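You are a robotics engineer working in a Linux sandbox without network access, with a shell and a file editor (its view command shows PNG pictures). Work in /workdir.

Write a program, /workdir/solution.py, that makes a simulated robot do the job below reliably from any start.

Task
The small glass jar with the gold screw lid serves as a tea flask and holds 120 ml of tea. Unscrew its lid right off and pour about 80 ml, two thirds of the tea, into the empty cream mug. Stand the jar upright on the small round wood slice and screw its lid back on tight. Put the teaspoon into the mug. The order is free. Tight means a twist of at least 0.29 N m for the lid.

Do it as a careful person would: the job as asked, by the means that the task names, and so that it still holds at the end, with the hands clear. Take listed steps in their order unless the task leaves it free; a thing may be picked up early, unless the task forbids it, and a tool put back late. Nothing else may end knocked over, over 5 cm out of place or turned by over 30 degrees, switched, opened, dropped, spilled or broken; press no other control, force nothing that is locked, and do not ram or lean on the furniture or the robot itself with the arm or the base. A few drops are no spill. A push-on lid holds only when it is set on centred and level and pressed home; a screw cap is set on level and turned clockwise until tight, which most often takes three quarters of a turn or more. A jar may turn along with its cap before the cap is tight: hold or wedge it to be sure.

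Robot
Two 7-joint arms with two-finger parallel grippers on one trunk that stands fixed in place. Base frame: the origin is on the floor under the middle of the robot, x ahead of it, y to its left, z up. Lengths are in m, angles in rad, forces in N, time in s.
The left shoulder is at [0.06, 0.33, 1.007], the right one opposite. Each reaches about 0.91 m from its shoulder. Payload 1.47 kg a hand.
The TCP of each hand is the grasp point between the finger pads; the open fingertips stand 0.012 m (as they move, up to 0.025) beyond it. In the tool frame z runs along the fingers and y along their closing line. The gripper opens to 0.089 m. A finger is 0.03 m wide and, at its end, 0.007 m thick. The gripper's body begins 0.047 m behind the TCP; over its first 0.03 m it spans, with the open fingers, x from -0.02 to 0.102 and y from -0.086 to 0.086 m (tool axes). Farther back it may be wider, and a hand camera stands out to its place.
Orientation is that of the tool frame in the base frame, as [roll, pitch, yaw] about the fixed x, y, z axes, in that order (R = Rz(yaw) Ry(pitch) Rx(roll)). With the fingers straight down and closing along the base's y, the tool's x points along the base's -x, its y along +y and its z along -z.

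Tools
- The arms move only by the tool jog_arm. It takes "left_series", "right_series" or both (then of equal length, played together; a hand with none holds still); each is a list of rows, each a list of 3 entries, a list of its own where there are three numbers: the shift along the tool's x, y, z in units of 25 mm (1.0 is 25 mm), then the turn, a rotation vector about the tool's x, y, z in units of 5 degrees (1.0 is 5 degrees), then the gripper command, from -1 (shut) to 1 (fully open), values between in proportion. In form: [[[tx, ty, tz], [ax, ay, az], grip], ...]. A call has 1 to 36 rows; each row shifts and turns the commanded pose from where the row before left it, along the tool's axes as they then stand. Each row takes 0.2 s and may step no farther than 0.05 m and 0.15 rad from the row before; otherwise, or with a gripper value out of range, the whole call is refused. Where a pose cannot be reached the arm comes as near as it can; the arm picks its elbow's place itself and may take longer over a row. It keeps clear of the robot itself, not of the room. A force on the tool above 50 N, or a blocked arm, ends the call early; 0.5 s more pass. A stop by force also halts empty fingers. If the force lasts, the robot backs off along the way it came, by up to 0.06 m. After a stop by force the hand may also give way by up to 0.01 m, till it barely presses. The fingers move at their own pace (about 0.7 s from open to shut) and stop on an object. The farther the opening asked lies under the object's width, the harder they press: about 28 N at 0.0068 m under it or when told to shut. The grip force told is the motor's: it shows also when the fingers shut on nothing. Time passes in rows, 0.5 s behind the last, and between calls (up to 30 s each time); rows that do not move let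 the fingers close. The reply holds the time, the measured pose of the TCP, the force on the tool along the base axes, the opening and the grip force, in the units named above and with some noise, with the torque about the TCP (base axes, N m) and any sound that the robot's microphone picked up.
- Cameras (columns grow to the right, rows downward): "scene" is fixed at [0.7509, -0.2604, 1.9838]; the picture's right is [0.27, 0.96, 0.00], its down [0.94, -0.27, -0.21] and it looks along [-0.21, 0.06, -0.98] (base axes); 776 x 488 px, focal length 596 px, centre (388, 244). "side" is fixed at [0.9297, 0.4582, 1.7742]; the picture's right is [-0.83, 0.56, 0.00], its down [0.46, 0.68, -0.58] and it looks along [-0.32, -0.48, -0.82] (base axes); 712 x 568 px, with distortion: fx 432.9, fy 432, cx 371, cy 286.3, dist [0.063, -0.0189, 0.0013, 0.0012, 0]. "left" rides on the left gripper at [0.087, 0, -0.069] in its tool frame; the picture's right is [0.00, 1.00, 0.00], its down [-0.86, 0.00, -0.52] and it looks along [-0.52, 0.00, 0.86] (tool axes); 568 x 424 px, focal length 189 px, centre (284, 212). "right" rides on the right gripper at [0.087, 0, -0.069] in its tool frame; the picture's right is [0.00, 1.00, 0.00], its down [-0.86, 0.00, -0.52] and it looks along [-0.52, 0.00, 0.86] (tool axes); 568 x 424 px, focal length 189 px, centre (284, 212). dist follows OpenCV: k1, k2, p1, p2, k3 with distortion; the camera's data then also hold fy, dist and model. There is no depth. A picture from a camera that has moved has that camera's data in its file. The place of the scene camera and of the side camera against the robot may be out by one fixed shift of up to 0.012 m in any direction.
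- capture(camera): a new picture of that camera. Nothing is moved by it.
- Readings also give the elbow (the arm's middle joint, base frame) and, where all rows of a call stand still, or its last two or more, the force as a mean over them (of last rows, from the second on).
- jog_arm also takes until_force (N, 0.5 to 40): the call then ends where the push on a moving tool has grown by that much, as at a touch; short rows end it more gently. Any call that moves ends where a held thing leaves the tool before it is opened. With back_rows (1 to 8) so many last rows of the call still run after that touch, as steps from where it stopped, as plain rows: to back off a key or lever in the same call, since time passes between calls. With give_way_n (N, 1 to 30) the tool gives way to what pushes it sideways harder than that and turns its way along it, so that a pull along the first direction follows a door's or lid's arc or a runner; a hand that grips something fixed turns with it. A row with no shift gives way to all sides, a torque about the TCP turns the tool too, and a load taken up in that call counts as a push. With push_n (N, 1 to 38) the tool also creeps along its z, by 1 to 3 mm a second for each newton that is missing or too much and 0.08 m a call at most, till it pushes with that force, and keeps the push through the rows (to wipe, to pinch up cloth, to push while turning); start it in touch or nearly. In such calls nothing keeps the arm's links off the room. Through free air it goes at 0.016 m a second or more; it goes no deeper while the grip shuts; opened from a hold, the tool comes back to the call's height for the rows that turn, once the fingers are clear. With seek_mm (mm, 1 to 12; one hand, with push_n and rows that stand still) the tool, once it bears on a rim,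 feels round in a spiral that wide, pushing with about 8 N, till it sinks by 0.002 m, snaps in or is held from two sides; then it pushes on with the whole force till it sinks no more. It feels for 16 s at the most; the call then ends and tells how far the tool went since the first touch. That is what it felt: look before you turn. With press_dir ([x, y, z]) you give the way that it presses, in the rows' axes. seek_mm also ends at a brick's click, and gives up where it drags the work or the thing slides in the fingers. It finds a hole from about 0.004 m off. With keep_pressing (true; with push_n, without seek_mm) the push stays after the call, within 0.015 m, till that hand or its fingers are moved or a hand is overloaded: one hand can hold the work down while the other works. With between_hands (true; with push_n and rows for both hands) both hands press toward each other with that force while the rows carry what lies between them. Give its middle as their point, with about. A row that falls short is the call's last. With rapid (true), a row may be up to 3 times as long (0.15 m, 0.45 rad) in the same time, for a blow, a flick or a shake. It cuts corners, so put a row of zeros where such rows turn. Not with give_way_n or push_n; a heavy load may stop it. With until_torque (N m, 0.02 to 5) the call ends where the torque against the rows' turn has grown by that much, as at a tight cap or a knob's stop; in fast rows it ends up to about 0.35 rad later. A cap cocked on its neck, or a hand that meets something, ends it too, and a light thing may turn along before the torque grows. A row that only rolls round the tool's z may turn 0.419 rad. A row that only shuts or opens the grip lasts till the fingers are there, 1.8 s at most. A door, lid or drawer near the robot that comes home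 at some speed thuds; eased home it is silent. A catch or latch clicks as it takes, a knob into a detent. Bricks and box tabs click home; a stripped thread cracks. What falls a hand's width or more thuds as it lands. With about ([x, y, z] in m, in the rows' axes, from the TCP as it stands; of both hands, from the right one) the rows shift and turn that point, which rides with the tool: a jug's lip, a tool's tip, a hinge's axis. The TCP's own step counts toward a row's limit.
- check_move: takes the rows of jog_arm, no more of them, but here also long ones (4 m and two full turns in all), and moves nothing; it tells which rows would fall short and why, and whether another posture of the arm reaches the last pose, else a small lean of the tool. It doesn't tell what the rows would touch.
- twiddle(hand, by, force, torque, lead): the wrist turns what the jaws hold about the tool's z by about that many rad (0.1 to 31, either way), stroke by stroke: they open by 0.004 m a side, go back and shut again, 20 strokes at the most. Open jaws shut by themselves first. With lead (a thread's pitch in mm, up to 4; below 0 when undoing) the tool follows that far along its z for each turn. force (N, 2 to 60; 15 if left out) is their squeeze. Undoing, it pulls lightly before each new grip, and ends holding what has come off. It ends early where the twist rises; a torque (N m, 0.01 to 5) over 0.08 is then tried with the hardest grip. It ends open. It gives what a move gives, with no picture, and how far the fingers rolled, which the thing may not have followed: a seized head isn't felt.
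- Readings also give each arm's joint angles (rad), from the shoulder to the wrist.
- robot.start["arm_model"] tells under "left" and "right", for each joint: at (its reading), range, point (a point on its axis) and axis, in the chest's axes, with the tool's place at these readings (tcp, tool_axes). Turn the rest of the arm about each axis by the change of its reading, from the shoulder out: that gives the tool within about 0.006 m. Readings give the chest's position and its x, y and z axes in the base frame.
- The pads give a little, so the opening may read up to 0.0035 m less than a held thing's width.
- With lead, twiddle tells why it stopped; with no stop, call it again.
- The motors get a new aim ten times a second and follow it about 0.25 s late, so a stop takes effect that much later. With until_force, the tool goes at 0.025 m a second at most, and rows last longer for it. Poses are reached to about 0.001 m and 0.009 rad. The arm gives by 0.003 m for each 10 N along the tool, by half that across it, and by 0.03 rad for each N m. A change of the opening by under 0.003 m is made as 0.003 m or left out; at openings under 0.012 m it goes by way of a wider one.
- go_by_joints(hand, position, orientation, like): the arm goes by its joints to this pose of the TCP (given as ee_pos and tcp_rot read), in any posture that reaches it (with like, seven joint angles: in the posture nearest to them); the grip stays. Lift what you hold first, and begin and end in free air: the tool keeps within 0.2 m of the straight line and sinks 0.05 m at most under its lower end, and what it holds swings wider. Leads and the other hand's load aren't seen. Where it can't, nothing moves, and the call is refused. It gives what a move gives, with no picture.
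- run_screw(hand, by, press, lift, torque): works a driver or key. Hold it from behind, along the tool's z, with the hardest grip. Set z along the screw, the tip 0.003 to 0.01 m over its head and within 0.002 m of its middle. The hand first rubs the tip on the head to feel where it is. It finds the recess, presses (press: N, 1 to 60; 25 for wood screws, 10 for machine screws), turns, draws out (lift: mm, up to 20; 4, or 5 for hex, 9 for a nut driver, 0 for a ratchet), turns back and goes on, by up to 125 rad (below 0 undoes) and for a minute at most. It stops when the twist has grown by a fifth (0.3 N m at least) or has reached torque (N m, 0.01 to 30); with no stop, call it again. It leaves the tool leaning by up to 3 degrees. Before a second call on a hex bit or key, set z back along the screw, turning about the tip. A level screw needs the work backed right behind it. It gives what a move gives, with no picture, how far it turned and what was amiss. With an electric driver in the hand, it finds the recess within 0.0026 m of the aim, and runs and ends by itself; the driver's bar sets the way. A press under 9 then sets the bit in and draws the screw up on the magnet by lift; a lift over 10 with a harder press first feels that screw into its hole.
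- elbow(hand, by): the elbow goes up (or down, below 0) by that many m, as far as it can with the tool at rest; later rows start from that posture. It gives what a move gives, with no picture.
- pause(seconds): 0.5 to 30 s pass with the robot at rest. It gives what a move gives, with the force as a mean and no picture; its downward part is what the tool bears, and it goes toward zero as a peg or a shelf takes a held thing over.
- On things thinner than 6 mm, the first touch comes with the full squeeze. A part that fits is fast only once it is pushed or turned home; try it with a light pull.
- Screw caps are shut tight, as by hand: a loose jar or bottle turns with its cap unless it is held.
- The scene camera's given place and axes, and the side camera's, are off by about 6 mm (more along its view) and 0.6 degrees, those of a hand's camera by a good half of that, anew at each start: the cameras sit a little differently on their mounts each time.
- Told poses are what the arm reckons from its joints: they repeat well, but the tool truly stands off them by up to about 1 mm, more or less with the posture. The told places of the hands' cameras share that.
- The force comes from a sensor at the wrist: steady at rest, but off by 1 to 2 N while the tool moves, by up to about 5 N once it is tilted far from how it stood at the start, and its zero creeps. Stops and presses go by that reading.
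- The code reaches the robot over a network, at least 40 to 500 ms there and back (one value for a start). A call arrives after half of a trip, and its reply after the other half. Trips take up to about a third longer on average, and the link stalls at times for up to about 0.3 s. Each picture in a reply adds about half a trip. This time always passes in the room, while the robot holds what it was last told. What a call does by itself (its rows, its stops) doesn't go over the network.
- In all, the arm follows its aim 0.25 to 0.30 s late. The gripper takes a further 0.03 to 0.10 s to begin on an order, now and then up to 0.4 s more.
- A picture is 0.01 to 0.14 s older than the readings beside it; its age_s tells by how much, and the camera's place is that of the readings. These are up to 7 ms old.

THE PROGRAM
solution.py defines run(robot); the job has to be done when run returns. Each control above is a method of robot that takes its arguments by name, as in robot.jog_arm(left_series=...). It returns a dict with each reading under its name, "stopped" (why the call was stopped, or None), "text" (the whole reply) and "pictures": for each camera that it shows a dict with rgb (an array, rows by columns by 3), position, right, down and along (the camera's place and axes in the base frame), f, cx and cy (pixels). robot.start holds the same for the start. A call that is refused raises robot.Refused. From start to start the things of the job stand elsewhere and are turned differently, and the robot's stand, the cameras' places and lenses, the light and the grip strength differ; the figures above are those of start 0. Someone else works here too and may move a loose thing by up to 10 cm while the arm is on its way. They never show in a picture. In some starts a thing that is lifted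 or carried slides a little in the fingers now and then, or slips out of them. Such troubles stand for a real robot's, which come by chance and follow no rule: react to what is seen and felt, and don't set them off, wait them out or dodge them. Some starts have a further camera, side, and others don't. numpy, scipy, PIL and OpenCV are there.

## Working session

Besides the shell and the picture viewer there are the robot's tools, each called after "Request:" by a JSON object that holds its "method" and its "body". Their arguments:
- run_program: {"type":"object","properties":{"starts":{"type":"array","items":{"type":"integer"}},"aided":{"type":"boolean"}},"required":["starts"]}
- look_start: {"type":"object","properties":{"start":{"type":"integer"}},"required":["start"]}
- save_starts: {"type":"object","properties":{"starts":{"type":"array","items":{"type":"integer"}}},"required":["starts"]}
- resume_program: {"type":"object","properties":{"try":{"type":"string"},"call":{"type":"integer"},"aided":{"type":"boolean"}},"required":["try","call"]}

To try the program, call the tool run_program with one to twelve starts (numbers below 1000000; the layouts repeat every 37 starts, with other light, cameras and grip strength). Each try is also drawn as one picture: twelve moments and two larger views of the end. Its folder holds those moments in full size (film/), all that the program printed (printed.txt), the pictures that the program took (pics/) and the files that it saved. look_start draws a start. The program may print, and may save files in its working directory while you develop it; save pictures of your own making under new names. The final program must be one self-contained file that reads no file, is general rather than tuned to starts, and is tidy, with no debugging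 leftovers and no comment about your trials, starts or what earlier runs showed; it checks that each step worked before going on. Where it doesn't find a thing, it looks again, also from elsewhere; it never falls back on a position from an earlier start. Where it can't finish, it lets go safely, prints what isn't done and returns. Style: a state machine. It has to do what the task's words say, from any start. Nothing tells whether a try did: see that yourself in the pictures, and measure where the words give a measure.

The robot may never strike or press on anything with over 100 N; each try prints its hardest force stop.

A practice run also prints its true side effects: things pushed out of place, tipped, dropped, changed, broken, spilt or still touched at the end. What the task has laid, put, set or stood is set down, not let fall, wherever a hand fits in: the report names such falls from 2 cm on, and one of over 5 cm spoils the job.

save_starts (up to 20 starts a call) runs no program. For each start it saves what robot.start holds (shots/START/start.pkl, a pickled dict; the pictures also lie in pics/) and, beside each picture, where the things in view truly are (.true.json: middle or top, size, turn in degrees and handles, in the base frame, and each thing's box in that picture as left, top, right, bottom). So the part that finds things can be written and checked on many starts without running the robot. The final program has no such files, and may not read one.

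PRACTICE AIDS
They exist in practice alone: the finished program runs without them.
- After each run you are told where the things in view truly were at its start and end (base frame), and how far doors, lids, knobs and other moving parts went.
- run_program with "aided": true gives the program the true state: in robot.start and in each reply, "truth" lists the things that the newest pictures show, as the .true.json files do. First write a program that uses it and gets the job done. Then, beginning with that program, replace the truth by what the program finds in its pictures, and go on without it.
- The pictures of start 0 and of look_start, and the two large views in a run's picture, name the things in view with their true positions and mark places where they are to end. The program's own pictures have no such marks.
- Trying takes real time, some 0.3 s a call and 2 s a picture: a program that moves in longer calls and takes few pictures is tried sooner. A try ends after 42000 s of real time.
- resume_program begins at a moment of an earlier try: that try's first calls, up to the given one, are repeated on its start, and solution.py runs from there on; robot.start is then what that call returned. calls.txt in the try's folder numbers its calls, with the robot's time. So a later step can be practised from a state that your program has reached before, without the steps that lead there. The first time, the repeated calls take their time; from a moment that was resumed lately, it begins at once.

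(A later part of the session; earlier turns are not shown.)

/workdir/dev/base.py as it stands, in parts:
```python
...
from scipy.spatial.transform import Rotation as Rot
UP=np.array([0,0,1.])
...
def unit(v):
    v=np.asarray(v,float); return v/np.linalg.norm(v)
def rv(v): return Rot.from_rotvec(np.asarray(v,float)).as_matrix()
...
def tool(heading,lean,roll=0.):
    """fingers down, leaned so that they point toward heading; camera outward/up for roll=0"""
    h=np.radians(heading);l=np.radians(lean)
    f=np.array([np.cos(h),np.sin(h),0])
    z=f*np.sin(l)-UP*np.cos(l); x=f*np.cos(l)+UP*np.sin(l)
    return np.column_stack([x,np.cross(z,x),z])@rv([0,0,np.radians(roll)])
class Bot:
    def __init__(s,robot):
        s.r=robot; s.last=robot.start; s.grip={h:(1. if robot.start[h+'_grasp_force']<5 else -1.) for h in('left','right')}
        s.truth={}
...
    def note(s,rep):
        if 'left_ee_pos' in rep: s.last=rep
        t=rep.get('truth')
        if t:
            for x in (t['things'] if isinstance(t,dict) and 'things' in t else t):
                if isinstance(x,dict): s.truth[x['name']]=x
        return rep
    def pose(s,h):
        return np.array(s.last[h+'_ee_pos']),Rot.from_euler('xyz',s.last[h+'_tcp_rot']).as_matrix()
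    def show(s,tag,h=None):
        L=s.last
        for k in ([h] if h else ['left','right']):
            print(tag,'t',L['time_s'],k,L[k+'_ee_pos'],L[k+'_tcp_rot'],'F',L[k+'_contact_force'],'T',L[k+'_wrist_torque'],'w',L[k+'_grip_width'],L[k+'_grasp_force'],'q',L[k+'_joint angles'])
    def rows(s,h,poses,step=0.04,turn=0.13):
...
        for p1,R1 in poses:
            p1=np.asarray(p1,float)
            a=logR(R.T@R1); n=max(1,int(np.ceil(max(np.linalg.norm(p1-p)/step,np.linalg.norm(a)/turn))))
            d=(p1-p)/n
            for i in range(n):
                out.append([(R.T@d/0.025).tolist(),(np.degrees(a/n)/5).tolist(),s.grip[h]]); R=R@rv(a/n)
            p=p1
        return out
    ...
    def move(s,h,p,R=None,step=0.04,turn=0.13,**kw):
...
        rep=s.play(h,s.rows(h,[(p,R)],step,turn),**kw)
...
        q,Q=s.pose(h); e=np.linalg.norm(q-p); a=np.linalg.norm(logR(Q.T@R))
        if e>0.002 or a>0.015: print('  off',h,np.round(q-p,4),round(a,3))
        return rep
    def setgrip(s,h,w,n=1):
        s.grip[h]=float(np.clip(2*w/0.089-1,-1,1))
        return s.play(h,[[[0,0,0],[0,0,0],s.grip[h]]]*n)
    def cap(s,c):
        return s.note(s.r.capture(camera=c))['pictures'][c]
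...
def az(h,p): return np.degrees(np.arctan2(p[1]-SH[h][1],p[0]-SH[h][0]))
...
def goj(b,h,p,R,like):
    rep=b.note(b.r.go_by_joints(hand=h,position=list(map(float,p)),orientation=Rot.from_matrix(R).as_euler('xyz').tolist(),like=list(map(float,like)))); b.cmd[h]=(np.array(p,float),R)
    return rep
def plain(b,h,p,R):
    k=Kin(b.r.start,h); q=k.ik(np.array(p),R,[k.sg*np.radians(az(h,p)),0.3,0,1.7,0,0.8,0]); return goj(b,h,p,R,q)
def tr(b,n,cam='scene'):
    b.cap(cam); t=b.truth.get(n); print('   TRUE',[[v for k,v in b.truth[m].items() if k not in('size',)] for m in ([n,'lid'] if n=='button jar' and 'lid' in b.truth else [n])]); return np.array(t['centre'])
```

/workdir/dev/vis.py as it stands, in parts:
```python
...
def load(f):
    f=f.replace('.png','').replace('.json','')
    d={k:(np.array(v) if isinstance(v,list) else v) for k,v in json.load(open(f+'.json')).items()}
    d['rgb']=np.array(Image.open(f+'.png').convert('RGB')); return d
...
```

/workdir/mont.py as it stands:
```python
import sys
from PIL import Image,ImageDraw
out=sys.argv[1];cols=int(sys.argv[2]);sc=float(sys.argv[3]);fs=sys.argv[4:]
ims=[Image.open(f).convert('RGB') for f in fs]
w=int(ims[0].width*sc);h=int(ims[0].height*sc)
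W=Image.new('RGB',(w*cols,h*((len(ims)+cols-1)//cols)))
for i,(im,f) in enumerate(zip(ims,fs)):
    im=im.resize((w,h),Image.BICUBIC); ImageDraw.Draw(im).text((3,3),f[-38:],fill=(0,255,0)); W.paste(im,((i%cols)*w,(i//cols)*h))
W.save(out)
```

View /tmp/m.png

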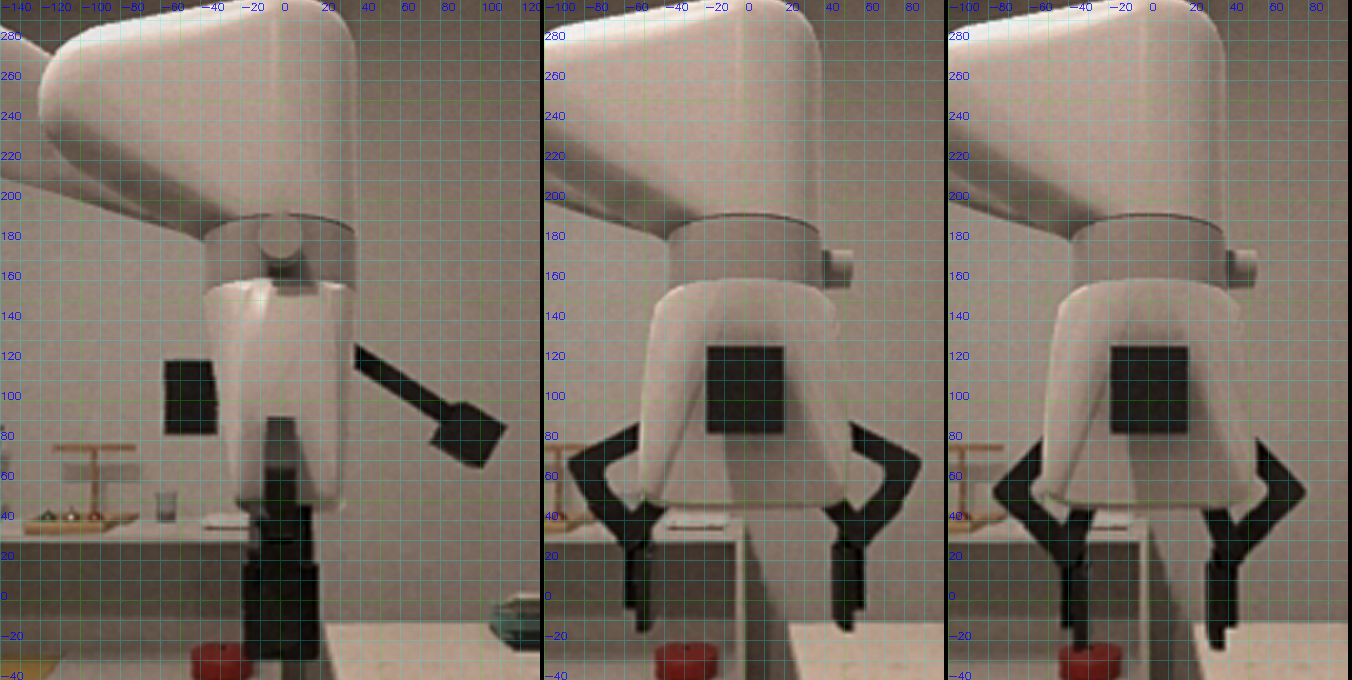

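```bash
cd /workdir; python3 - <<'E'
s=open('dev/base.py').read()
s=s.replace("UP=np.array([0,0,1.])","""UP=np.array([0,0,1.])
import builtins
def print(*a):
    with open('log.txt','a') as f: builtins.print(*a,file=f)""")
s=s.replace("        s.note(robot.start)\n","        s.note(robot.start); s.cmd={h:s.pose(h) for h in s.grip}\n")
s=s.replace("        p,R=s.pose(h); out=[]","        p,R=s.cmd[h]; out=[]")
s=s.replace("if R is None: R=s.pose(h)[1]","if R is None: R=s.cmd[h][1]")
s=s.replace("        q,Q=s.pose(h); e=","        s.cmd[h]=s.pose(h) if rep['stopped'] or 'push_n' in kw or 'give_way_n' in kw else (np.array(p,float),R)\n        q,Q=s.pose(h); e=")
s=s.replace("like=list(map(float,like))))\n","like=list(map(float,like)))); b.cmd[h]=(np.array(p,float),R)\n")
s=s.replace("b.cap(cam); t=b.truth.get(n); print('   TRUE',n,t and (t['centre'],t['yaw'],t['tilt'],t['foot_top_z']))","b.cap(cam); t=b.truth.get(n); print('   TRUE',[[v for k,v in b.truth[m].items() if k not in('size',)] for m in ([n,'lid'] if n=='button jar' and 'lid' in b.truth else [n])])")
s=s.replace("L[k+'_joint angles'],L['stopped'])","L[k+'_joint angles'])")
open('dev/base.py','w').write(s)
E
cat > dev/e3.py <<'E'
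def run(robot):
    b=Bot(robot)
    j=np.array(b.truth['button jar']['centre'])
    h,o='right','left'
    for k,y in (('left',0.42),('right',-0.42)): plain(b,k,[0.55,y,1.08],tool(0,25))
    lean=10; R=tool(az(h,j),lean); l=np.radians(lean)
    plain(b,h,[j[0]-0.05,j[1],0.98],tool(az(h,j),35))
    def grasp(j,R):
        f=unit(R[:,2]*[1,1,0])
        return np.array([j[0],j[1],0.825+0.021*np.cos(l)+0.015*np.sin(l)])-f*0.012*np.sin(l)
    g=grasp(j,R)
    b.move(h,g+UP*0.05,R); j=tr(b,'button jar',h); g=grasp(j,R); b.move(h,g+UP*0.05,R)
    b.move(h,g,R,step=0.015); b.setgrip(h,0); b.show('grip',h); 
    rel=R.T@(j*[1,1,0]+UP*0.75-g)
    b.move(h,g+UP*0.13,R,step=0.015)
    S=np.array([0.64,-0.15,0.94]); R=tool(az(h,S),lean)
    b.move(h,S-R@rel,R,step=0.02)
    Q=tool(az(o,S),100); f=unit(Q[:,2]*[1,1,0]); H=S+UP*0.032
    plain(b,o,H-f*0.12,Q); b.show('pre',o); tr(b,'button jar',o)
    b.move(o,H-f*0.07,Q); tr(b,'button jar',o)
    b.move(o,H,Q,step=0.015); b.show('at');tr(b,'button jar',o); b.setgrip(o,0); b.show('held')
    b.setgrip(h,0.089); b.show('released'); tr(b,'button jar',o)
    T=S+UP*0.098
    b.move(h,T+UP*0.04,tool(az(h,S),0)); tr(b,'button jar',h); b.cap(o); b.cap('side')
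    b.move(h,T+UP*0.04,tool(az(h,S),0,150),turn=0.14); tr(b,'button jar',h)
    b.move(h,T,step=0.015); b.show('on lid'); b.setgrip(h,0); b.show('lid gripped')
    for a in list(range(148,130,-3))+list(range(120,-160,-30)):
        b.move(h,T,tool(az(h,S),0,a)); b.show('turn %d'%a,h)
        if a in(120,0,-150): tr(b,'button jar',o)
    b.show('end')
E
cat dev/base.py dev/e3.py > solution.py
```

```text
(no output)
```

Request:
{"method": "run_program", "body": {"starts": [2], "aided": true}}

```text
start 2: the program ran to its end; ended at 60 s after 46 calls; force stops 0; side effects: button jar is still touched; button jar/cap is still touched; picture: runs/005_start2/film.png
truly, at the start (base frame, m): button jar middle [0.643, -0.218, 0.794], turned 94.0 degrees; mug middle [0.807, 0.108, 0.797], turned -83.0 degrees; birch slice middle [0.823, -0.107, 0.754], turned 139.0 degrees; teaspoon middle [0.686, 0.336, 0.757], turned -131.0 degrees
truly, at the end (base frame, m): button jar middle [0.64, -0.15, 0.982], turned 100.0 degrees; mug middle [0.807, 0.108, 0.797], turned -83.0 degrees; birch slice middle [0.823, -0.107, 0.754], turned 139.0 degrees; teaspoon middle [0.686, 0.336, 0.757], turned -131.0 degrees; lid middle [0.639, -0.15, 1.025], turned 40.0 degrees; bead dish middle [0.705, -0.508, 0.77], turned -90.0 degrees; card list page middle [0.998, -0.064, 0.758], its own corners [[0.876, 0.026, 0.754], [0.884, -0.154, 0.762], [1.119, -0.143, 0.763], [1.111, 0.037, 0.754]], 100% lying open; cards divider middle [0.999, -0.063, 0.757], its own corners [[0.877, 0.024, 0.753], [0.887, -0.156, 0.762], [1.121, -0.143, 0.762], [1.111, 0.037, 0.753]], 100% lying open; card list page middle [1.0, -0.065, 0.758], its own corners [[0.877, 0.023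, 0.753], [0.888, -0.156, 0.762], [1.123, -0.141, 0.762], [1.111, 0.038, 0.753]], 100% lying open; disc planner middle [1.031, -0.168, 0.766], turned -89.0 degrees; lined notes page middle [1.029, -0.082, 0.758], its own corners [[0.909, 0.011, 0.753], [0.913, -0.169, 0.763], [1.148, -0.163, 0.763], [1.144, 0.017, 0.753]], 100% lying open
truly, parts that move: planner back cover turns from 0 (shut) to 190 (open) degrees: 184.8 at the start, 184.8 to 184.8 on the way, 184.8 at the end; planner front cover turns from -2 (shut) to 190 (open) degrees: 184.8 at the start, 184.8 to 184.8 on the way, 184.8 at the end
```

```bash
cd /workdir; d=$(ls -d runs/* | tail -1); cut -c1-210 $d/log.txt; python3 mont.py /tmp/m.png 3 1 $(ls $d/pics/*.png | grep -v 000_ | tail -n +2 | head -12)
```

```text
   TRUE [['button jar', [0.643, -0.218, 0.794], 94.0, 0, [0.75, 0.838]], ['lid', [0.643, -0.218, 0.834], 94.0, 0, [0.826, 0.841]]]
grip t 14.0 right [0.6408, -0.2188, 0.8484] [-3.142, -0.176, 0.19] F [0.2, -0.6, 0.5] T [0.08, 0.06, 0.02] w 0.0571 28.0 q [0.169, 0.424, 0.021, 1.89, -0.014, 0.651, 0.009]
pre t 22.1 left [0.5476, -0.0732, 0.9717] [0.019, -1.4, 2.428] F [0.3, 0.2, 0.3] T [0.02, 0.01, -0.06] w 0.0887 0.0 q [-0.504, 0.852, 1.194, 2.29, 2.876, 1.136, 2.499]
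   TRUE [['button jar', [0.64, -0.15, 0.983], 100.0, 0, [0.939, 1.027]], ['lid', [0.64, -0.15, 1.023], 100.0, 0, [1.016, 1.031]]]
   TRUE [['button jar', [0.64, -0.15, 0.983], 100.0, 0, [0.939, 1.027]], ['lid', [0.64, -0.15, 1.023], 100.0, 0, [1.016, 1.031]]]
at t 25.2 left [0.6399, -0.1501, 0.972] [0.0, -1.396, 2.449] F [0.3, 0.1, 0.0] T [-0.01, -0.02, -0.05] w 0.0887 0.1 q [-0.185, 1.044, 1.065, 1.777, 2.861, 0.93, 2.468]
at t 25.2 right [0.6376, -0.1508, 1.038] [-3.142, -0.176, 0.298] F [0.2, -0.4, -2.3] T [0.05, 0.05, 0.01] w 0.0571 27.8 q [0.236, 0.297, 0.079, 1.51, -0.028, 1.161, 0.017]
   TRUE [['button jar', [0.64, -0.15, 0.984], 100.0, 0, [0.94, 1.028]], ['lid', [0.64, -0.15, 1.024], 100.0, 0, [1.016, 1.031]]]
held t 27.2 left [0.64, -0.1503, 0.9719] [0.0, -1.396, 2.447] F [0.0, 0.2, 0.1] T [-0.01, -0.01, -0.05] w 0.0663 28.3 q [-0.183, 1.045, 1.065, 1.777, 2.861, 0.929, 2.47]
held t 27.2 right [0.6376, -0.1508, 1.0379] [-3.142, -0.176, 0.298] F [0.4, -0.5, -2.3] T [0.06, 0.04, 0.01] w 0.0571 28.0 q [0.236, 0.297, 0.079, 1.51, -0.028, 1.159, 0.017]
released t 28.4 left [0.6402, -0.15, 0.9715] [0.0, -1.398, 2.449] F [0.4, 0.1, 0.2] T [0.01, 0.0, -0.05] w 0.0663 27.6 q [-0.183, 1.045, 1.063, 1.775, 2.861, 0.929, 2.47]
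released t 28.4 right [0.6377, -0.1509, 1.0379] [-3.142, -0.176, 0.298] F [0.1, -0.4, 0.2] T [0.05, 0.04, 0.0] w 0.0887 0.1 q [0.236, 0.297, 0.079, 1.51, -0.028, 1.159, 0.017]
   TRUE [['button jar', [0.64, -0.15, 0.983], 100.0, 0, [0.939, 1.027]], ['lid', [0.64, -0.15, 1.023], 100.0, 0, [1.016, 1.031]]]
   TRUE [['button jar', [0.64, -0.15, 0.983], 100.0, 0, [0.939, 1.027]], ['lid', [0.64, -0.15, 1.023], 100.0, 0, [1.016, 1.031]]]
   TRUE [['button jar', [0.64, -0.15, 0.983], 100.0, 0, [0.939, 1.027]], ['lid', [0.64, -0.15, 1.023], 100.0, 0, [1.016, 1.031]]]
on lid t 36.2 left [0.6401, -0.15, 0.9715] [0.0, -1.398, 2.449] F [0.4, -0.2, -0.1] T [-0.03, -0.03, -0.02] w 0.0663 27.5 q [-0.183, 1.045, 1.065, 1.775, 2.861, 0.929, 2.47]
on lid t 36.2 right [0.6405, -0.1499, 1.0376] [-3.141, 0.002, -2.316] F [0.1, 0.1, 0.1] T [-0.02, 0.01, -0.01] w 0.0887 0.2 q [0.504, 0.499, -0.304, 1.187, 0.147, 1.475, 2.538]
lid gripped t 38.0 left [0.6399, -0.1502, 0.9716] [-0.007, -1.398, 2.455] F [-0.4, -0.7, 0.2] T [0.04, -0.01, -0.01] w 0.0663 27.8 q [-0.183, 1.045, 1.063, 1.777, 2.861, 0.929, 2.468]
lid gripped t 38.0 right [0.6401, -0.1502, 1.0377] [3.14, 0.003, -2.316] F [0.7, 0.9, -0.4] T [-0.01, -0.01, -0.02] w 0.0571 27.7 q [0.504, 0.496, -0.304, 1.19, 0.147, 1.473, 2.536]
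  off right [ 0.0005  0.     -0.0004] 0.016
turn 148 t 38.9 right [0.6405, -0.15, 1.0376] [3.14, 0.004, -2.298] F [0.7, 0.9, -0.3] T [0.05, -0.03, -0.46] w 0.0571 27.8 q [0.501, 0.497, -0.3, 1.19, 0.147, 1.473, 2.52]
  off right [ 0.     -0.0004 -0.0003] 0.016
turn 145 t 39.8 right [0.64, -0.1504, 1.0377] [3.14, 0.005, -2.245] F [1.2, 1.2, -0.3] T [0.03, 0.0, -0.54] w 0.0571 27.4 q [0.496, 0.492, -0.291, 1.196, 0.143, 1.47, 2.466]
  off right [ 0.0006  0.     -0.0004] 0.015
turn 142 t 40.7 right [0.6406, -0.15, 1.0376] [3.138, 0.003, -2.192] F [0.4, 1.3, -0.1] T [0.02, -0.04, -0.54] w 0.0571 27.6 q [0.49, 0.497, -0.284, 1.187, 0.14, 1.475, 2.419]
  off right [ 0.0006  0.     -0.0003] 0.017
turn 139 t 41.5 right [0.6406, -0.15, 1.0377] [3.138, 0.004, -2.141] F [0.3, 1.0, 0.0] T [0.02, 0.01, -0.46] w 0.0571 27.7 q [0.485, 0.497, -0.276, 1.185, 0.136, 1.475, 2.368]
turn 136 t 42.4 right [0.6402, -0.1502, 1.0379] [3.14, 0.004, -2.084] F [0.7, 0.9, -0.1] T [0.0, 0.0, -0.4] w 0.0571 27.0 q [0.48, 0.494, -0.269, 1.189, 0.131, 1.473, 2.314]
turn 133 t 43.2 right [0.6403, -0.15, 1.0378] [3.14, 0.004, -2.034] F [0.6, 0.8, 0.2] T [0.01, 0.02, -0.32] w 0.0571 27.2 q [0.475, 0.494, -0.26, 1.189, 0.127, 1.473, 2.265]
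turn 120 t 44.3 right [0.6403, -0.1497, 1.038] [-3.14, 0.002, -1.791] F [-0.1, 0.3, 0.6] T [0.1, 0.11, -0.06] w 0.0571 27.7 q [0.454, 0.489, -0.225, 1.19, 0.105, 1.47, 2.035]
   TRUE [['button jar', [0.64, -0.15, 0.983], 100.0, 0, [0.939, 1.027]], ['lid', [0.64, -0.15, 1.023], 130.0, 0, [1.016, 1.031]]]
turn 90 t 46.2 right [0.6402, -0.1498, 1.0384] [3.14, 0.002, -1.269] F [-0.5, 0.3, 0.2] T [0.01, -0.02, -0.05] w 0.0571 27.5 q [0.398, 0.489, -0.147, 1.182, 0.072, 1.477, 1.531]
turn 60 t 47.8 right [0.6399, -0.1497, 1.0385] [3.14, 0.002, -0.745] F [-0.2, 0.0, 0.9] T [-0.02, 0.02, -0.05] w 0.0571 28.0 q [0.347, 0.487, -0.068, 1.182, 0.033, 1.477, 1.028]
turn 30 t 49.5 right [0.6399, -0.1499, 1.0384] [3.14, 0.003, -0.22] F [-0.7, 0.5, 2.2] T [-0.06, 0.0, -0.05] w 0.0571 27.6 q [0.295, 0.487, 0.009, 1.182, -0.003, 1.477, 0.524]
turn 0 t 51.1 right [0.6398, -0.15, 1.0388] [-3.141, 0.002, 0.304] F [-0.4, -0.1, 2.6] T [0.0, 0.03, -0.07] w 0.0571 27.5 q [0.243, 0.485, 0.086, 1.183, -0.042, 1.477, 0.019]
   TRUE [['button jar', [0.64, -0.15, 0.982], 100.0, 0, [0.938, 1.026]], ['lid', [0.64, -0.15, 1.024], -110.0, 0, [1.017, 1.032]]]
turn -30 t 53.0 right [0.6397, -0.1505, 1.0391] [-3.141, 0.002, 0.825] F [-0.2, 0.3, 2.3] T [-0.07, 0.02, -0.06] w 0.0571 28.2 q [0.192, 0.487, 0.162, 1.185, -0.077, 1.477, -0.483]
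turn -60 t 54.6 right [0.6399, -0.1506, 1.0393] [3.14, 0.0, 1.349] F [-0.1, -0.1, 3.0] T [0.0, 0.01, -0.06] w 0.0571 28.0 q [0.14, 0.49, 0.239, 1.187, -0.113, 1.477, -0.986]
turn -90 t 56.3 right [0.6401, -0.1506, 1.0392] [3.14, 0.0, 1.874] F [-0.5, 0.1, 4.2] T [-0.03, 0.03, -0.07] w 0.0571 27.7 q [0.087, 0.497, 0.318, 1.187, -0.152, 1.478, -1.492]
turn -120 t 58.0 right [0.6401, -0.1505, 1.0397] [3.14, 0.001, 2.393] F [-0.2, -0.2, 4.3] T [-0.03, 0.04, -0.06] w 0.0571 27.5 q [0.035, 0.506, 0.396, 1.185, -0.19, 1.482, -1.99]
turn -150 t 59.6 right [0.6398, -0.1501, 1.0399] [3.14, 0.003, 2.922] F [0.3, 0.1, 3.5] T [0.0, 0.05, -0.01] w 0.0571 27.3 q [-0.017, 0.518, 0.478, 1.185, -0.23, 1.487, -2.496]
   TRUE [['button jar', [0.64, -0.15, 0.982], 100.0, 0, [0.938, 1.026]], ['lid', [0.639, -0.15, 1.025], 40.0, 0, [1.018, 1.033]]]
end t 59.6 left [0.6397, -0.1501, 0.9707] [-0.009, -1.396, 2.455] F [0.2, 0.1, -0.2] T [0.01, -0.1, -0.05] w 0.0663 28.1 q [-0.183, 1.047, 1.063, 1.777, 2.859, 0.93, 2.468]
end t 59.6 right [0.6398, -0.1501, 1.0399] [3.14, 0.003, 2.922] F [0.3, 0.1, 3.5] T [0.0, 0.05, -0.01] w 0.0571 27.3 q [-0.017, 0.518, 0.478, 1.185, -0.23, 1.487, -2.496]
```

View /tmp/m.png

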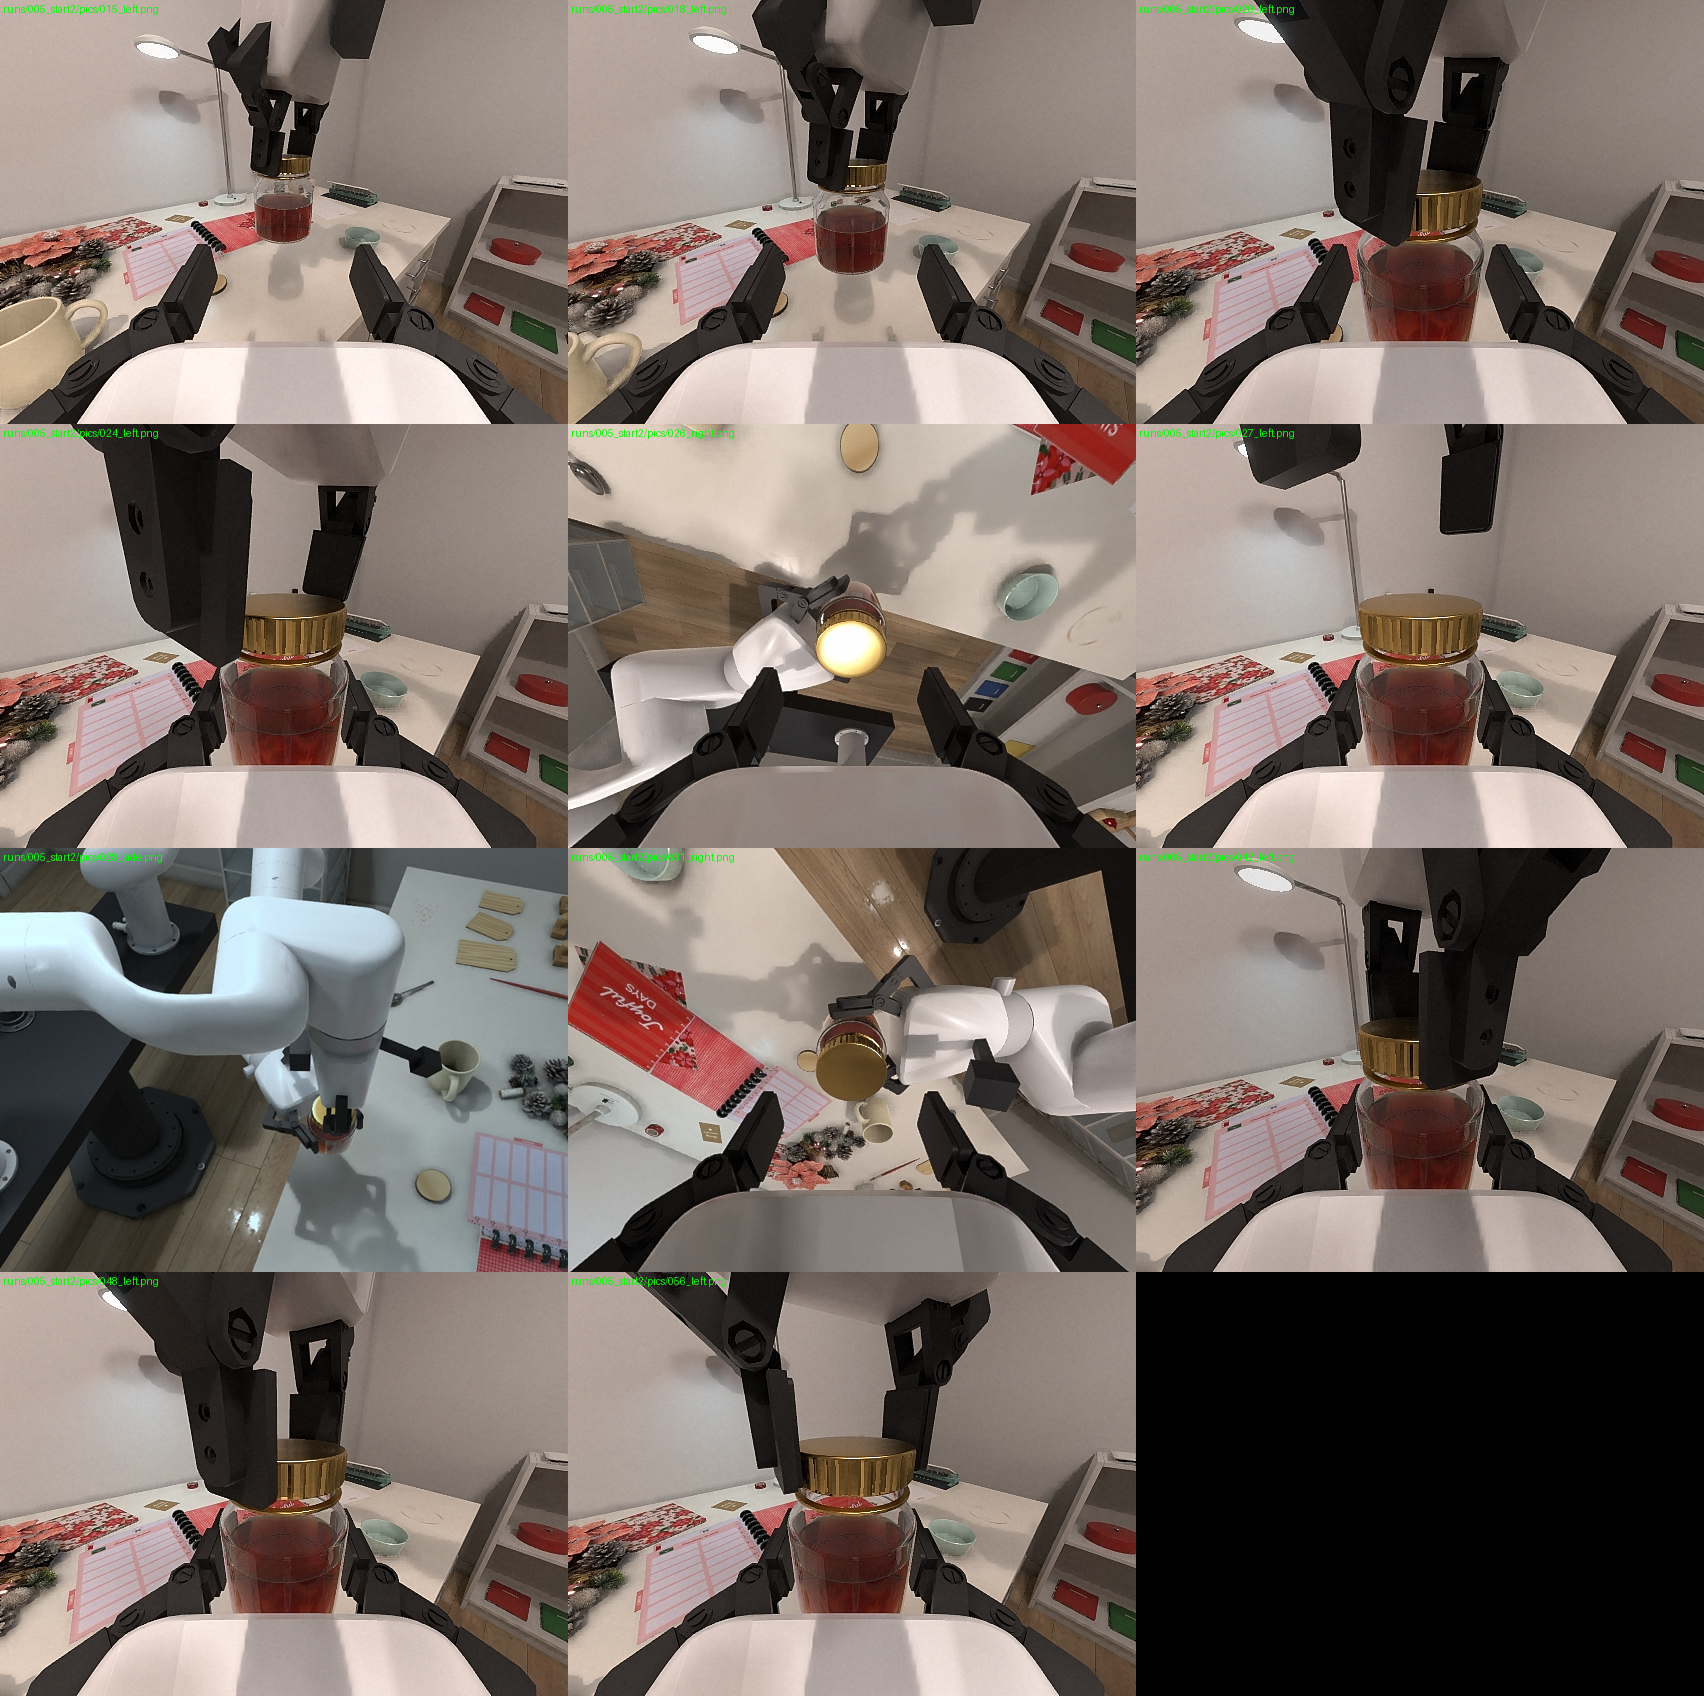

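```bash
cd /workdir; cat > dev/e4.py <<'E'
def run(robot):
    b=Bot(robot)
    h,o='right','left'
    T,R=b.cmd[h]; H,Q=b.cmd[o]
    b.move(h,T+UP*0.008,step=0.001,until_force=8); b.show('pull',h); tr(b,'button jar',o)
    if b.last['stopped']:
        b.move(h,T); b.setgrip(h,0.075); b.move(h,T,R@rv([0,0,2.]),turn=0.14); b.setgrip(h,0)
        for k in range(1,7):
            b.move(h,T+UP*0.0003*k,R@rv([0,0,2.-k/3]));  b.show('more',h)
        b.move(h,T+UP*0.01,step=0.001,until_force=8); b.show('pull',h); tr(b,'button jar',o)
        if b.last['stopped']: return
    b.move(h,T+UP*0.025,step=0.005); tr(b,'button jar',o); b.cap(h)
    b.move(h,T+[-0.02,-0.17,0.04],step=0.02); b.cap(o)
    m=b.truth['mug']; u=np.radians(m['yaw']); M=np.array(m['centre'])-0.019*np.array([np.cos(u),np.sin(u),0]); M[2]=0.845
    hd=az(o,M); Q0=tool(hd,100); f=unit(Q0[:,2]*[1,1,0]); d=np.cross(f,UP)  # pour to the right
    def at(th,up,back):
        Rj=rv(f*np.radians(th)); lip=M+UP*up-d*back
        return lip-Rj@(UP*0.056+d*0.026),Rj@Q0
    b.move(o,*at(0,0.13,0.02),step=0.02); b.show('over',o)
    b.move(o,*at(35,0.05,0.02),step=0.015,turn=0.08); b.show('35',o); tr(b,'button jar',o)
    for th in range(40,80,5):
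        b.move(o,*at(th,max(0.018,0.05-(th-35)*0.001),0.016),turn=0.015); b.note(robot.pause(seconds=1.5)); b.show(str(th),o); b.cap(o)
        print({k:v for k,v in b.truth['mug'].items()},b.last['text'].count('sound'))
    b.cap('side')
    b.move(o,*at(35,0.05,0.02),turn=0.08); b.move(o,*at(0,0.13,0.02),turn=0.08); b.cap(o)
    b.move(o,H,Q,step=0.02); b.show('back',o); tr(b,'button jar',o)
    b.move(h,T+UP*0.025,step=0.02); tr(b,'button jar',o)
    b.move(h,T-UP*0.005,step=0.002,until_force=5); b.show('seated',h); tr(b,'button jar',o)
    for k in range(12):
        rep=b.note(robot.jog_arm(right_series=[[[0,0,0],[0,0,1],-1]]*5,push_n=5,until_torque=0.5)); b.show('screw %d'%k,h)
        if rep['stopped']: print(rep['stopped']); break
    tr(b,'button jar',o); b.cap('scene')
E
cat dev/base.py dev/e4.py > solution.py
python3 - <<'E'
import pickle,numpy as np
from scipy.spatial.transform import Rotation as Rot
for s in (0,1,2,3,37):
    d=pickle.load(open(f'/workdir/shots/{s}/start.pkl','rb'))
    for h in('left','right'):
        R=Rot.from_euler('xyz',d[h+'_tcp_rot']).as_matrix(); c=d['pictures'][h]
        print(s,h,np.round(R.T@(c['position']-d[h+'_ee_pos']),4),np.round(R.T@c['along'],3),np.round(R.T@c['right'],3),c['cx'],c['cy'],c['f'])
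E
```

```text
0 left [ 0.0873  0.0004 -0.0697] [-0.517 -0.     0.856] [-0.  1. -0.] 284.0 212.0 189.0
0 right [ 0.0874  0.0007 -0.0702] [-0.516  0.001  0.856] [ 0.     1.    -0.001] 284.0 212.0 189.0
1 left [ 0.0864 -0.0006 -0.07  ] [-0.519 -0.     0.855] [-0.001  1.    -0.   ] 284.0 212.0 189.0
1 right [ 0.0867 -0.0007 -0.0701] [-0.519 -0.     0.855] [0. 1. 0.] 284.0 212.0 189.0
2 left [ 0.0849  0.0004 -0.0675] [-0.517  0.002  0.856] [ 0.003  1.    -0.   ] 284.0 212.0 189.0
2 right [ 0.0857  0.0004 -0.0699] [-0.516  0.002  0.857] [ 0.002  1.    -0.001] 284.0 212.0 189.0
3 left [ 0.0869  0.0008 -0.0698] [-0.517 -0.002  0.856] [0.    1.    0.002] 284.0 212.0 189.0
3 right [ 0.0867  0.001  -0.0699] [-0.516 -0.002  0.857] [-0.001  1.     0.002] 284.0 212.0 189.0
37 left [ 0.0869 -0.0006 -0.0698] [-0.515  0.002  0.857] [ 0.001  1.    -0.001] 284.0 212.0 189.0
37 right [ 0.0872 -0.0002 -0.0701] [-0.516  0.     0.857] [ 0.  1. -0.] 284.0 212.0 189.0
```

Request:
{"method": "resume_program", "body": {"try": "runs/005_start2", "call": 46, "aided": true}}

```text
start 2: the program ran to its end; ended at 143 s after 57 calls; force stops 0; side effects: spilled 39 ml or g; button jar is still touched; button jar/cap is still touched; something was spilt; picture: runs/006_start2/film.png
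truly, at the start (base frame, m): button jar middle [0.643, -0.218, 0.794], turned 94.0 degrees; mug middle [0.807, 0.108, 0.797], turned -83.0 degrees; birch slice middle [0.823, -0.107, 0.754], turned 139.0 degrees; teaspoon middle [0.686, 0.336, 0.757], turned -131.0 degrees
truly, at the end (base frame, m): button jar middle [0.639, -0.15, 0.981], turned 98.0 degrees; mug middle [0.825, 0.078, 0.797], turned -84.0 degrees; birch slice middle [0.823, -0.107, 0.754], turned 139.0 degrees; teaspoon middle [0.686, 0.336, 0.757], turned -131.0 degrees; lid middle [0.639, -0.15, 1.021], turned 127.0 degrees; bead dish middle [0.705, -0.508, 0.77], turned -90.0 degrees; card list page middle [0.998, -0.064, 0.758], its own corners [[0.876, 0.026, 0.754], [0.884, -0.154, 0.762], [1.119, -0.143, 0.763], [1.111, 0.037, 0.754]], 100% lying open; cards divider middle [0.999, -0.063, 0.757], its own corners [[0.877, 0.024, 0.753], [0.887, -0.156, 0.762], [1.121, -0.143, 0.762], [1.111, 0.037, 0.753]], 100% lying open; card list page middle [1.0, -0.065, 0.758], its own corners [[0.877, 0.023, 0.753], [0.888, -0.156, 0.762], [1.123, -0.141, 0.762], [1.111, 0.038, 0.753]], 100% lying open; disc planner middle [1.031, -0.168, 0.766], turned -89.0 degrees; lined notes page middle [1.029, -0.082, 0.758], its own corners [[0.909, 0.011, 0.753], [0.913, -0.169, 0.763], [1.148, -0.163, 0.763], [1.144, 0.017, 0.753]], 100% lying open; party divider middle [1.029, -0.08, 0.757], its own corners [[0.909, 0.011, 0.753], [0.913, -0.169, 0.762], [1.148, -0.163, 0.763], [1.144, 0.017, 0.753]], 100% lying open
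truly, parts that move: planner back cover turns from 0 (shut) to 190 (open) degrees: 184.8 at the start, 184.8 to 184.8 on the way, 184.8 at the end; planner front cover turns from -2 (shut) to 190 (open) degrees: 184.8 at the start, 184.8 to 184.8 on the way, 184.8 at the end
```

```bash
cd /workdir; d=$(ls -d runs/* | tail -1); echo $d; cut -c1-190 $d/log.txt | awk '!/^{/ || c++%7==0'; python3 mont.py /tmp/m.png 4 0.8 $(ls $d/pics/*.png | grep -v 000_ | tail -n 20)
```

```text
runs/006_start2
  off right [ 0.0001 -0.0001 -0.0022] 0.004
pull t 62.3 right [0.6399, -0.1503, 1.0456] [3.14, 0.004, 2.918] F [-0.2, 0.0, -0.2] T [0.01, -0.05, 0.0] w 0.0571 28.1 q [-0.012, 0.522, 0.476, 1.162, -0.232, 1.506, -2.496]
   TRUE [['button jar', [0.64, -0.15, 0.983], 100.0, 0, [0.939, 1.027]], ['lid', [0.64, -0.15, 1.031], 40.0, 0, [1.023, 1.038]]]
  off right [ 0.0002 -0.0001 -0.0026] 0.002
   TRUE [['button jar', [0.64, -0.15, 0.983], 100.0, 0, [0.939, 1.027]], ['lid', [0.64, -0.15, 1.048], 40.0, 0, [1.04, 1.055]]]
over t 71.5 left [0.816, 0.172, 0.9203] [0.012, -1.4, 2.868] F [0.3, 0.1, 0.0] T [-0.01, -0.03, -0.02] w 0.0663 27.7 q [-0.559, 1.122, 0.935, 1.649, 2.733, 0.918, 2.599]
  off left [ 0.001  -0.0009  0.0155] 0.02
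35 t 73.8 left [0.825, 0.1968, 0.8795] [-1.3, -0.949, -2.164] F [-4.5, 2.0, 15.0] T [-0.43, 0.48, -0.26] w 0.0663 27.8 q [-0.466, 1.098, 0.724, 1.564, 2.548, 0.911, 2.3]
   TRUE [['button jar', [0.824, 0.193, 0.889], 130.0, 34, [0.826, 0.952]], ['lid', [0.619, -0.32, 1.064], 40.0, 0, [1.056, 1.071]]]
  off left [0.0018 0.0011 0.0178] 0.019
40 t 78.0 left [0.8256, 0.1977, 0.8815] [-1.34, -0.866, -2.124] F [-3.6, 2.3, 17.7] T [-0.47, 0.56, -0.22] w 0.0663 27.5 q [-0.454, 1.079, 0.705, 1.564, 2.552, 0.902, 2.238]
{'name': 'mug', 'centre': [0.809, 0.112, 0.801], 'size': [0.116, 0.078, 0.095], 'yaw': -91.0, 'tilt': 4, 'foot_top_z': [0.748, 0.854], 'handles': [[0.809, 0.059, 0.812]]} 0
  off left [0.0023 0.0019 0.0191] 0.017
45 t 82.2 left [0.827, 0.2006, 0.8827] [-1.379, -0.778, -2.094] F [-3.8, 3.6, 18.3] T [-0.39, 0.6, -0.24] w 0.0663 27.7 q [-0.442, 1.061, 0.681, 1.559, 2.543, 0.888, 2.182]
  off left [0.0032 0.0032 0.0193] 0.017
50 t 86.5 left [0.8282, 0.2034, 0.8829] [-1.407, -0.693, -2.077] F [-4.0, 4.8, 18.5] T [-0.32, 0.66, -0.26] w 0.0663 27.2 q [-0.429, 1.045, 0.656, 1.552, 2.531, 0.876, 2.131]
  off left [0.0028 0.0056 0.0182] 0.007
55 t 90.7 left [0.8277, 0.2067, 0.882] [-1.441, -0.598, -2.054] F [-4.2, 5.9, 17.1] T [-0.2, 0.66, -0.3] w 0.0663 28.0 q [-0.417, 1.026, 0.63, 1.552, 2.524, 0.86, 2.07]
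  off left [0.0029 0.0057 0.0171] 0.012
60 t 94.9 left [0.828, 0.2073, 0.8814] [-1.457, -0.513, -2.044] F [-4.0, 6.4, 16.3] T [-0.13, 0.61, -0.29] w 0.0663 27.6 q [-0.403, 1.014, 0.607, 1.552, 2.522, 0.859, 2.007]
  off left [0.0022 0.0063 0.0161] 0.007
65 t 99.1 left [0.8276, 0.2084, 0.8807] [-1.489, -0.434, -2.032] F [-5.3, 6.8, 16.0] T [-0.1, 0.82, -0.37] w 0.0663 27.3 q [-0.389, 0.995, 0.586, 1.552, 2.519, 0.833, 1.955]
70 t 103.3 left [0.8248, 0.2027, 0.8691] [-1.504, -0.349, -2.021] F [0.4, 0.0, 0.0] T [0.0, -0.02, -0.03] w 0.0663 27.6 q [-0.349, 0.991, 0.541, 1.56, 2.541, 0.853, 1.88]
75 t 107.5 left [0.8251, 0.2015, 0.8742] [-1.522, -0.258, -2.017] F [0.3, 0.2, -0.2] T [-0.01, -0.05, -0.04] w 0.0663 27.4 q [-0.332, 0.965, 0.522, 1.56, 2.545, 0.833, 1.815]
{'name': 'mug', 'centre': [0.825, 0.078, 0.797], 'size': [0.116, 0.078, 0.095], 'yaw': -84.0, 'tilt': 0, 'foot_top_z': [0.75, 0.845], 'handles': [[0.831, 0.025, 0.805]]} 0
  off left [0.001  0.0003 0.0022] 0.011
back t 117.5 left [0.6408, -0.1499, 0.9728] [0.021, -1.395, 2.436] F [1.0, 0.5, -0.2] T [-0.02, -0.06, -0.15] w 0.0663 27.7 q [-0.206, 1.087, 1.103, 1.773, 2.855, 0.927, 2.421]
   TRUE [['button jar', [0.641, -0.15, 0.984], 100.0, 0, [0.94, 1.029]], ['lid', [0.62, -0.32, 1.063], 40.0, 0, [1.056, 1.071]]]
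   TRUE [['button jar', [0.641, -0.15, 0.984], 101.0, 0, [0.94, 1.028]], ['lid', [0.64, -0.15, 1.048], 40.0, 0, [1.041, 1.056]]]
STOP stopped in row 15 (right hand): the force on the tool changed by as much as was asked; the commanded pose now lies on the row's line, as far along as the tool got
  off right [0.0003 0.0003 0.0051] 0.004
seated t 124.0 right [0.6401, -0.1499, 1.0399] [3.14, 0.005, 2.918] F [0.4, 0.5, 0.8] T [-0.02, -0.08, 0.01] w 0.0571 27.9 q [-0.016, 0.518, 0.476, 1.185, -0.232, 1.487, -2.492]
   TRUE [['button jar', [0.64, -0.15, 0.982], 101.0, 1, [0.938, 1.027]], ['lid', [0.64, -0.15, 1.025], 40.0, 0, [1.017, 1.033]]]
screw 0 t 125.9 right [0.6402, -0.1494, 1.0376] [3.14, 0.003, 2.483] F [-1.0, -0.3, 5.2] T [0.07, -0.02, 0.04] w 0.0571 28.6 q [0.03, 0.51, 0.41, 1.189, -0.199, 1.478, -2.075]
screw 1 t 127.5 right [0.6403, -0.1498, 1.0379] [3.136, 0.0, 2.049] F [-0.8, -0.3, 4.6] T [0.0, 0.01, 0.05] w 0.0571 28.1 q [0.068, 0.499, 0.344, 1.194, -0.162, 1.47, -1.66]
screw 2 t 129.2 right [0.64, -0.1501, 1.0373] [3.135, -0.002, 1.615] F [-0.6, 0.2, 4.4] T [0.0, 0.0, 0.05] w 0.0571 27.7 q [0.112, 0.489, 0.279, 1.203, -0.131, 1.463, -1.241]
screw 3 t 130.8 right [0.6405, -0.15, 1.0378] [3.14, -0.003, 1.171] F [-1.7, -0.1, 4.4] T [-0.04, -0.28, 0.06] w 0.0571 27.5 q [0.155, 0.489, 0.213, 1.19, -0.099, 1.468, -0.817]
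screw 4 t 132.5 right [0.6398, -0.1501, 1.0373] [3.138, -0.002, 0.74] F [-0.9, 0.1, 4.5] T [0.03, -0.08, 0.05] w 0.0571 27.9 q [0.201, 0.482, 0.15, 1.199, -0.072, 1.463, -0.4]
screw 5 t 134.1 right [0.6401, -0.1499, 1.0371] [3.138, -0.004, 0.304] F [-1.3, 0.2, 4.9] T [0.02, -0.06, 0.04] w 0.0571 27.5 q [0.244, 0.482, 0.086, 1.196, -0.044, 1.463, 0.021]
screw 6 t 135.8 right [0.6401, -0.1498, 1.0365] [-3.138, -0.003, -0.138] F [-0.7, -0.2, 4.3] T [-0.21, -0.13, 0.05] w 0.0571 27.7 q [0.284, 0.478, 0.023, 1.203, -0.009, 1.457, 0.443]
screw 7 t 137.5 right [0.64, -0.15, 1.0365] [-3.136, -0.002, -0.569] F [-0.3, -0.2, 4.8] T [-0.01, 0.01, 0.02] w 0.0571 28.5 q [0.326, 0.476, -0.038, 1.203, 0.021, 1.457, 0.86]
screw 8 t 139.1 right [0.6395, -0.1499, 1.036] [-3.138, -0.002, -1.002] F [-0.3, 0.3, 4.8] T [-0.02, 0.04, 0.05] w 0.0571 27.6 q [0.372, 0.478, -0.103, 1.204, 0.045, 1.456, 1.278]
screw 9 t 140.8 right [0.6398, -0.1497, 1.036] [-3.138, 0.0, -1.435] F [0.5, -0.5, 4.4] T [-0.07, 0.01, 0.21] w 0.0571 27.6 q [0.414, 0.483, -0.166, 1.201, 0.077, 1.459, 1.695]
screw 10 t 143.0 right [0.639, -0.15, 1.0356] [-3.138, 0.002, -1.845] F [0.8, -0.1, 1.3] T [0.03, 0.03, 0.05] w 0.0571 28.0 q [0.456, 0.482, -0.223, 1.21, 0.105, 1.457, 2.089]
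stopped in row 5 (right hand): the torque grew by the amount asked; the commanded pose is now the measured one
   TRUE [['button jar', [0.639, -0.15, 0.981], 98.0, 0, [0.937, 1.025]], ['lid', [0.639, -0.15, 1.021], 127.0, 0, [1.013, 1.029]]]
```

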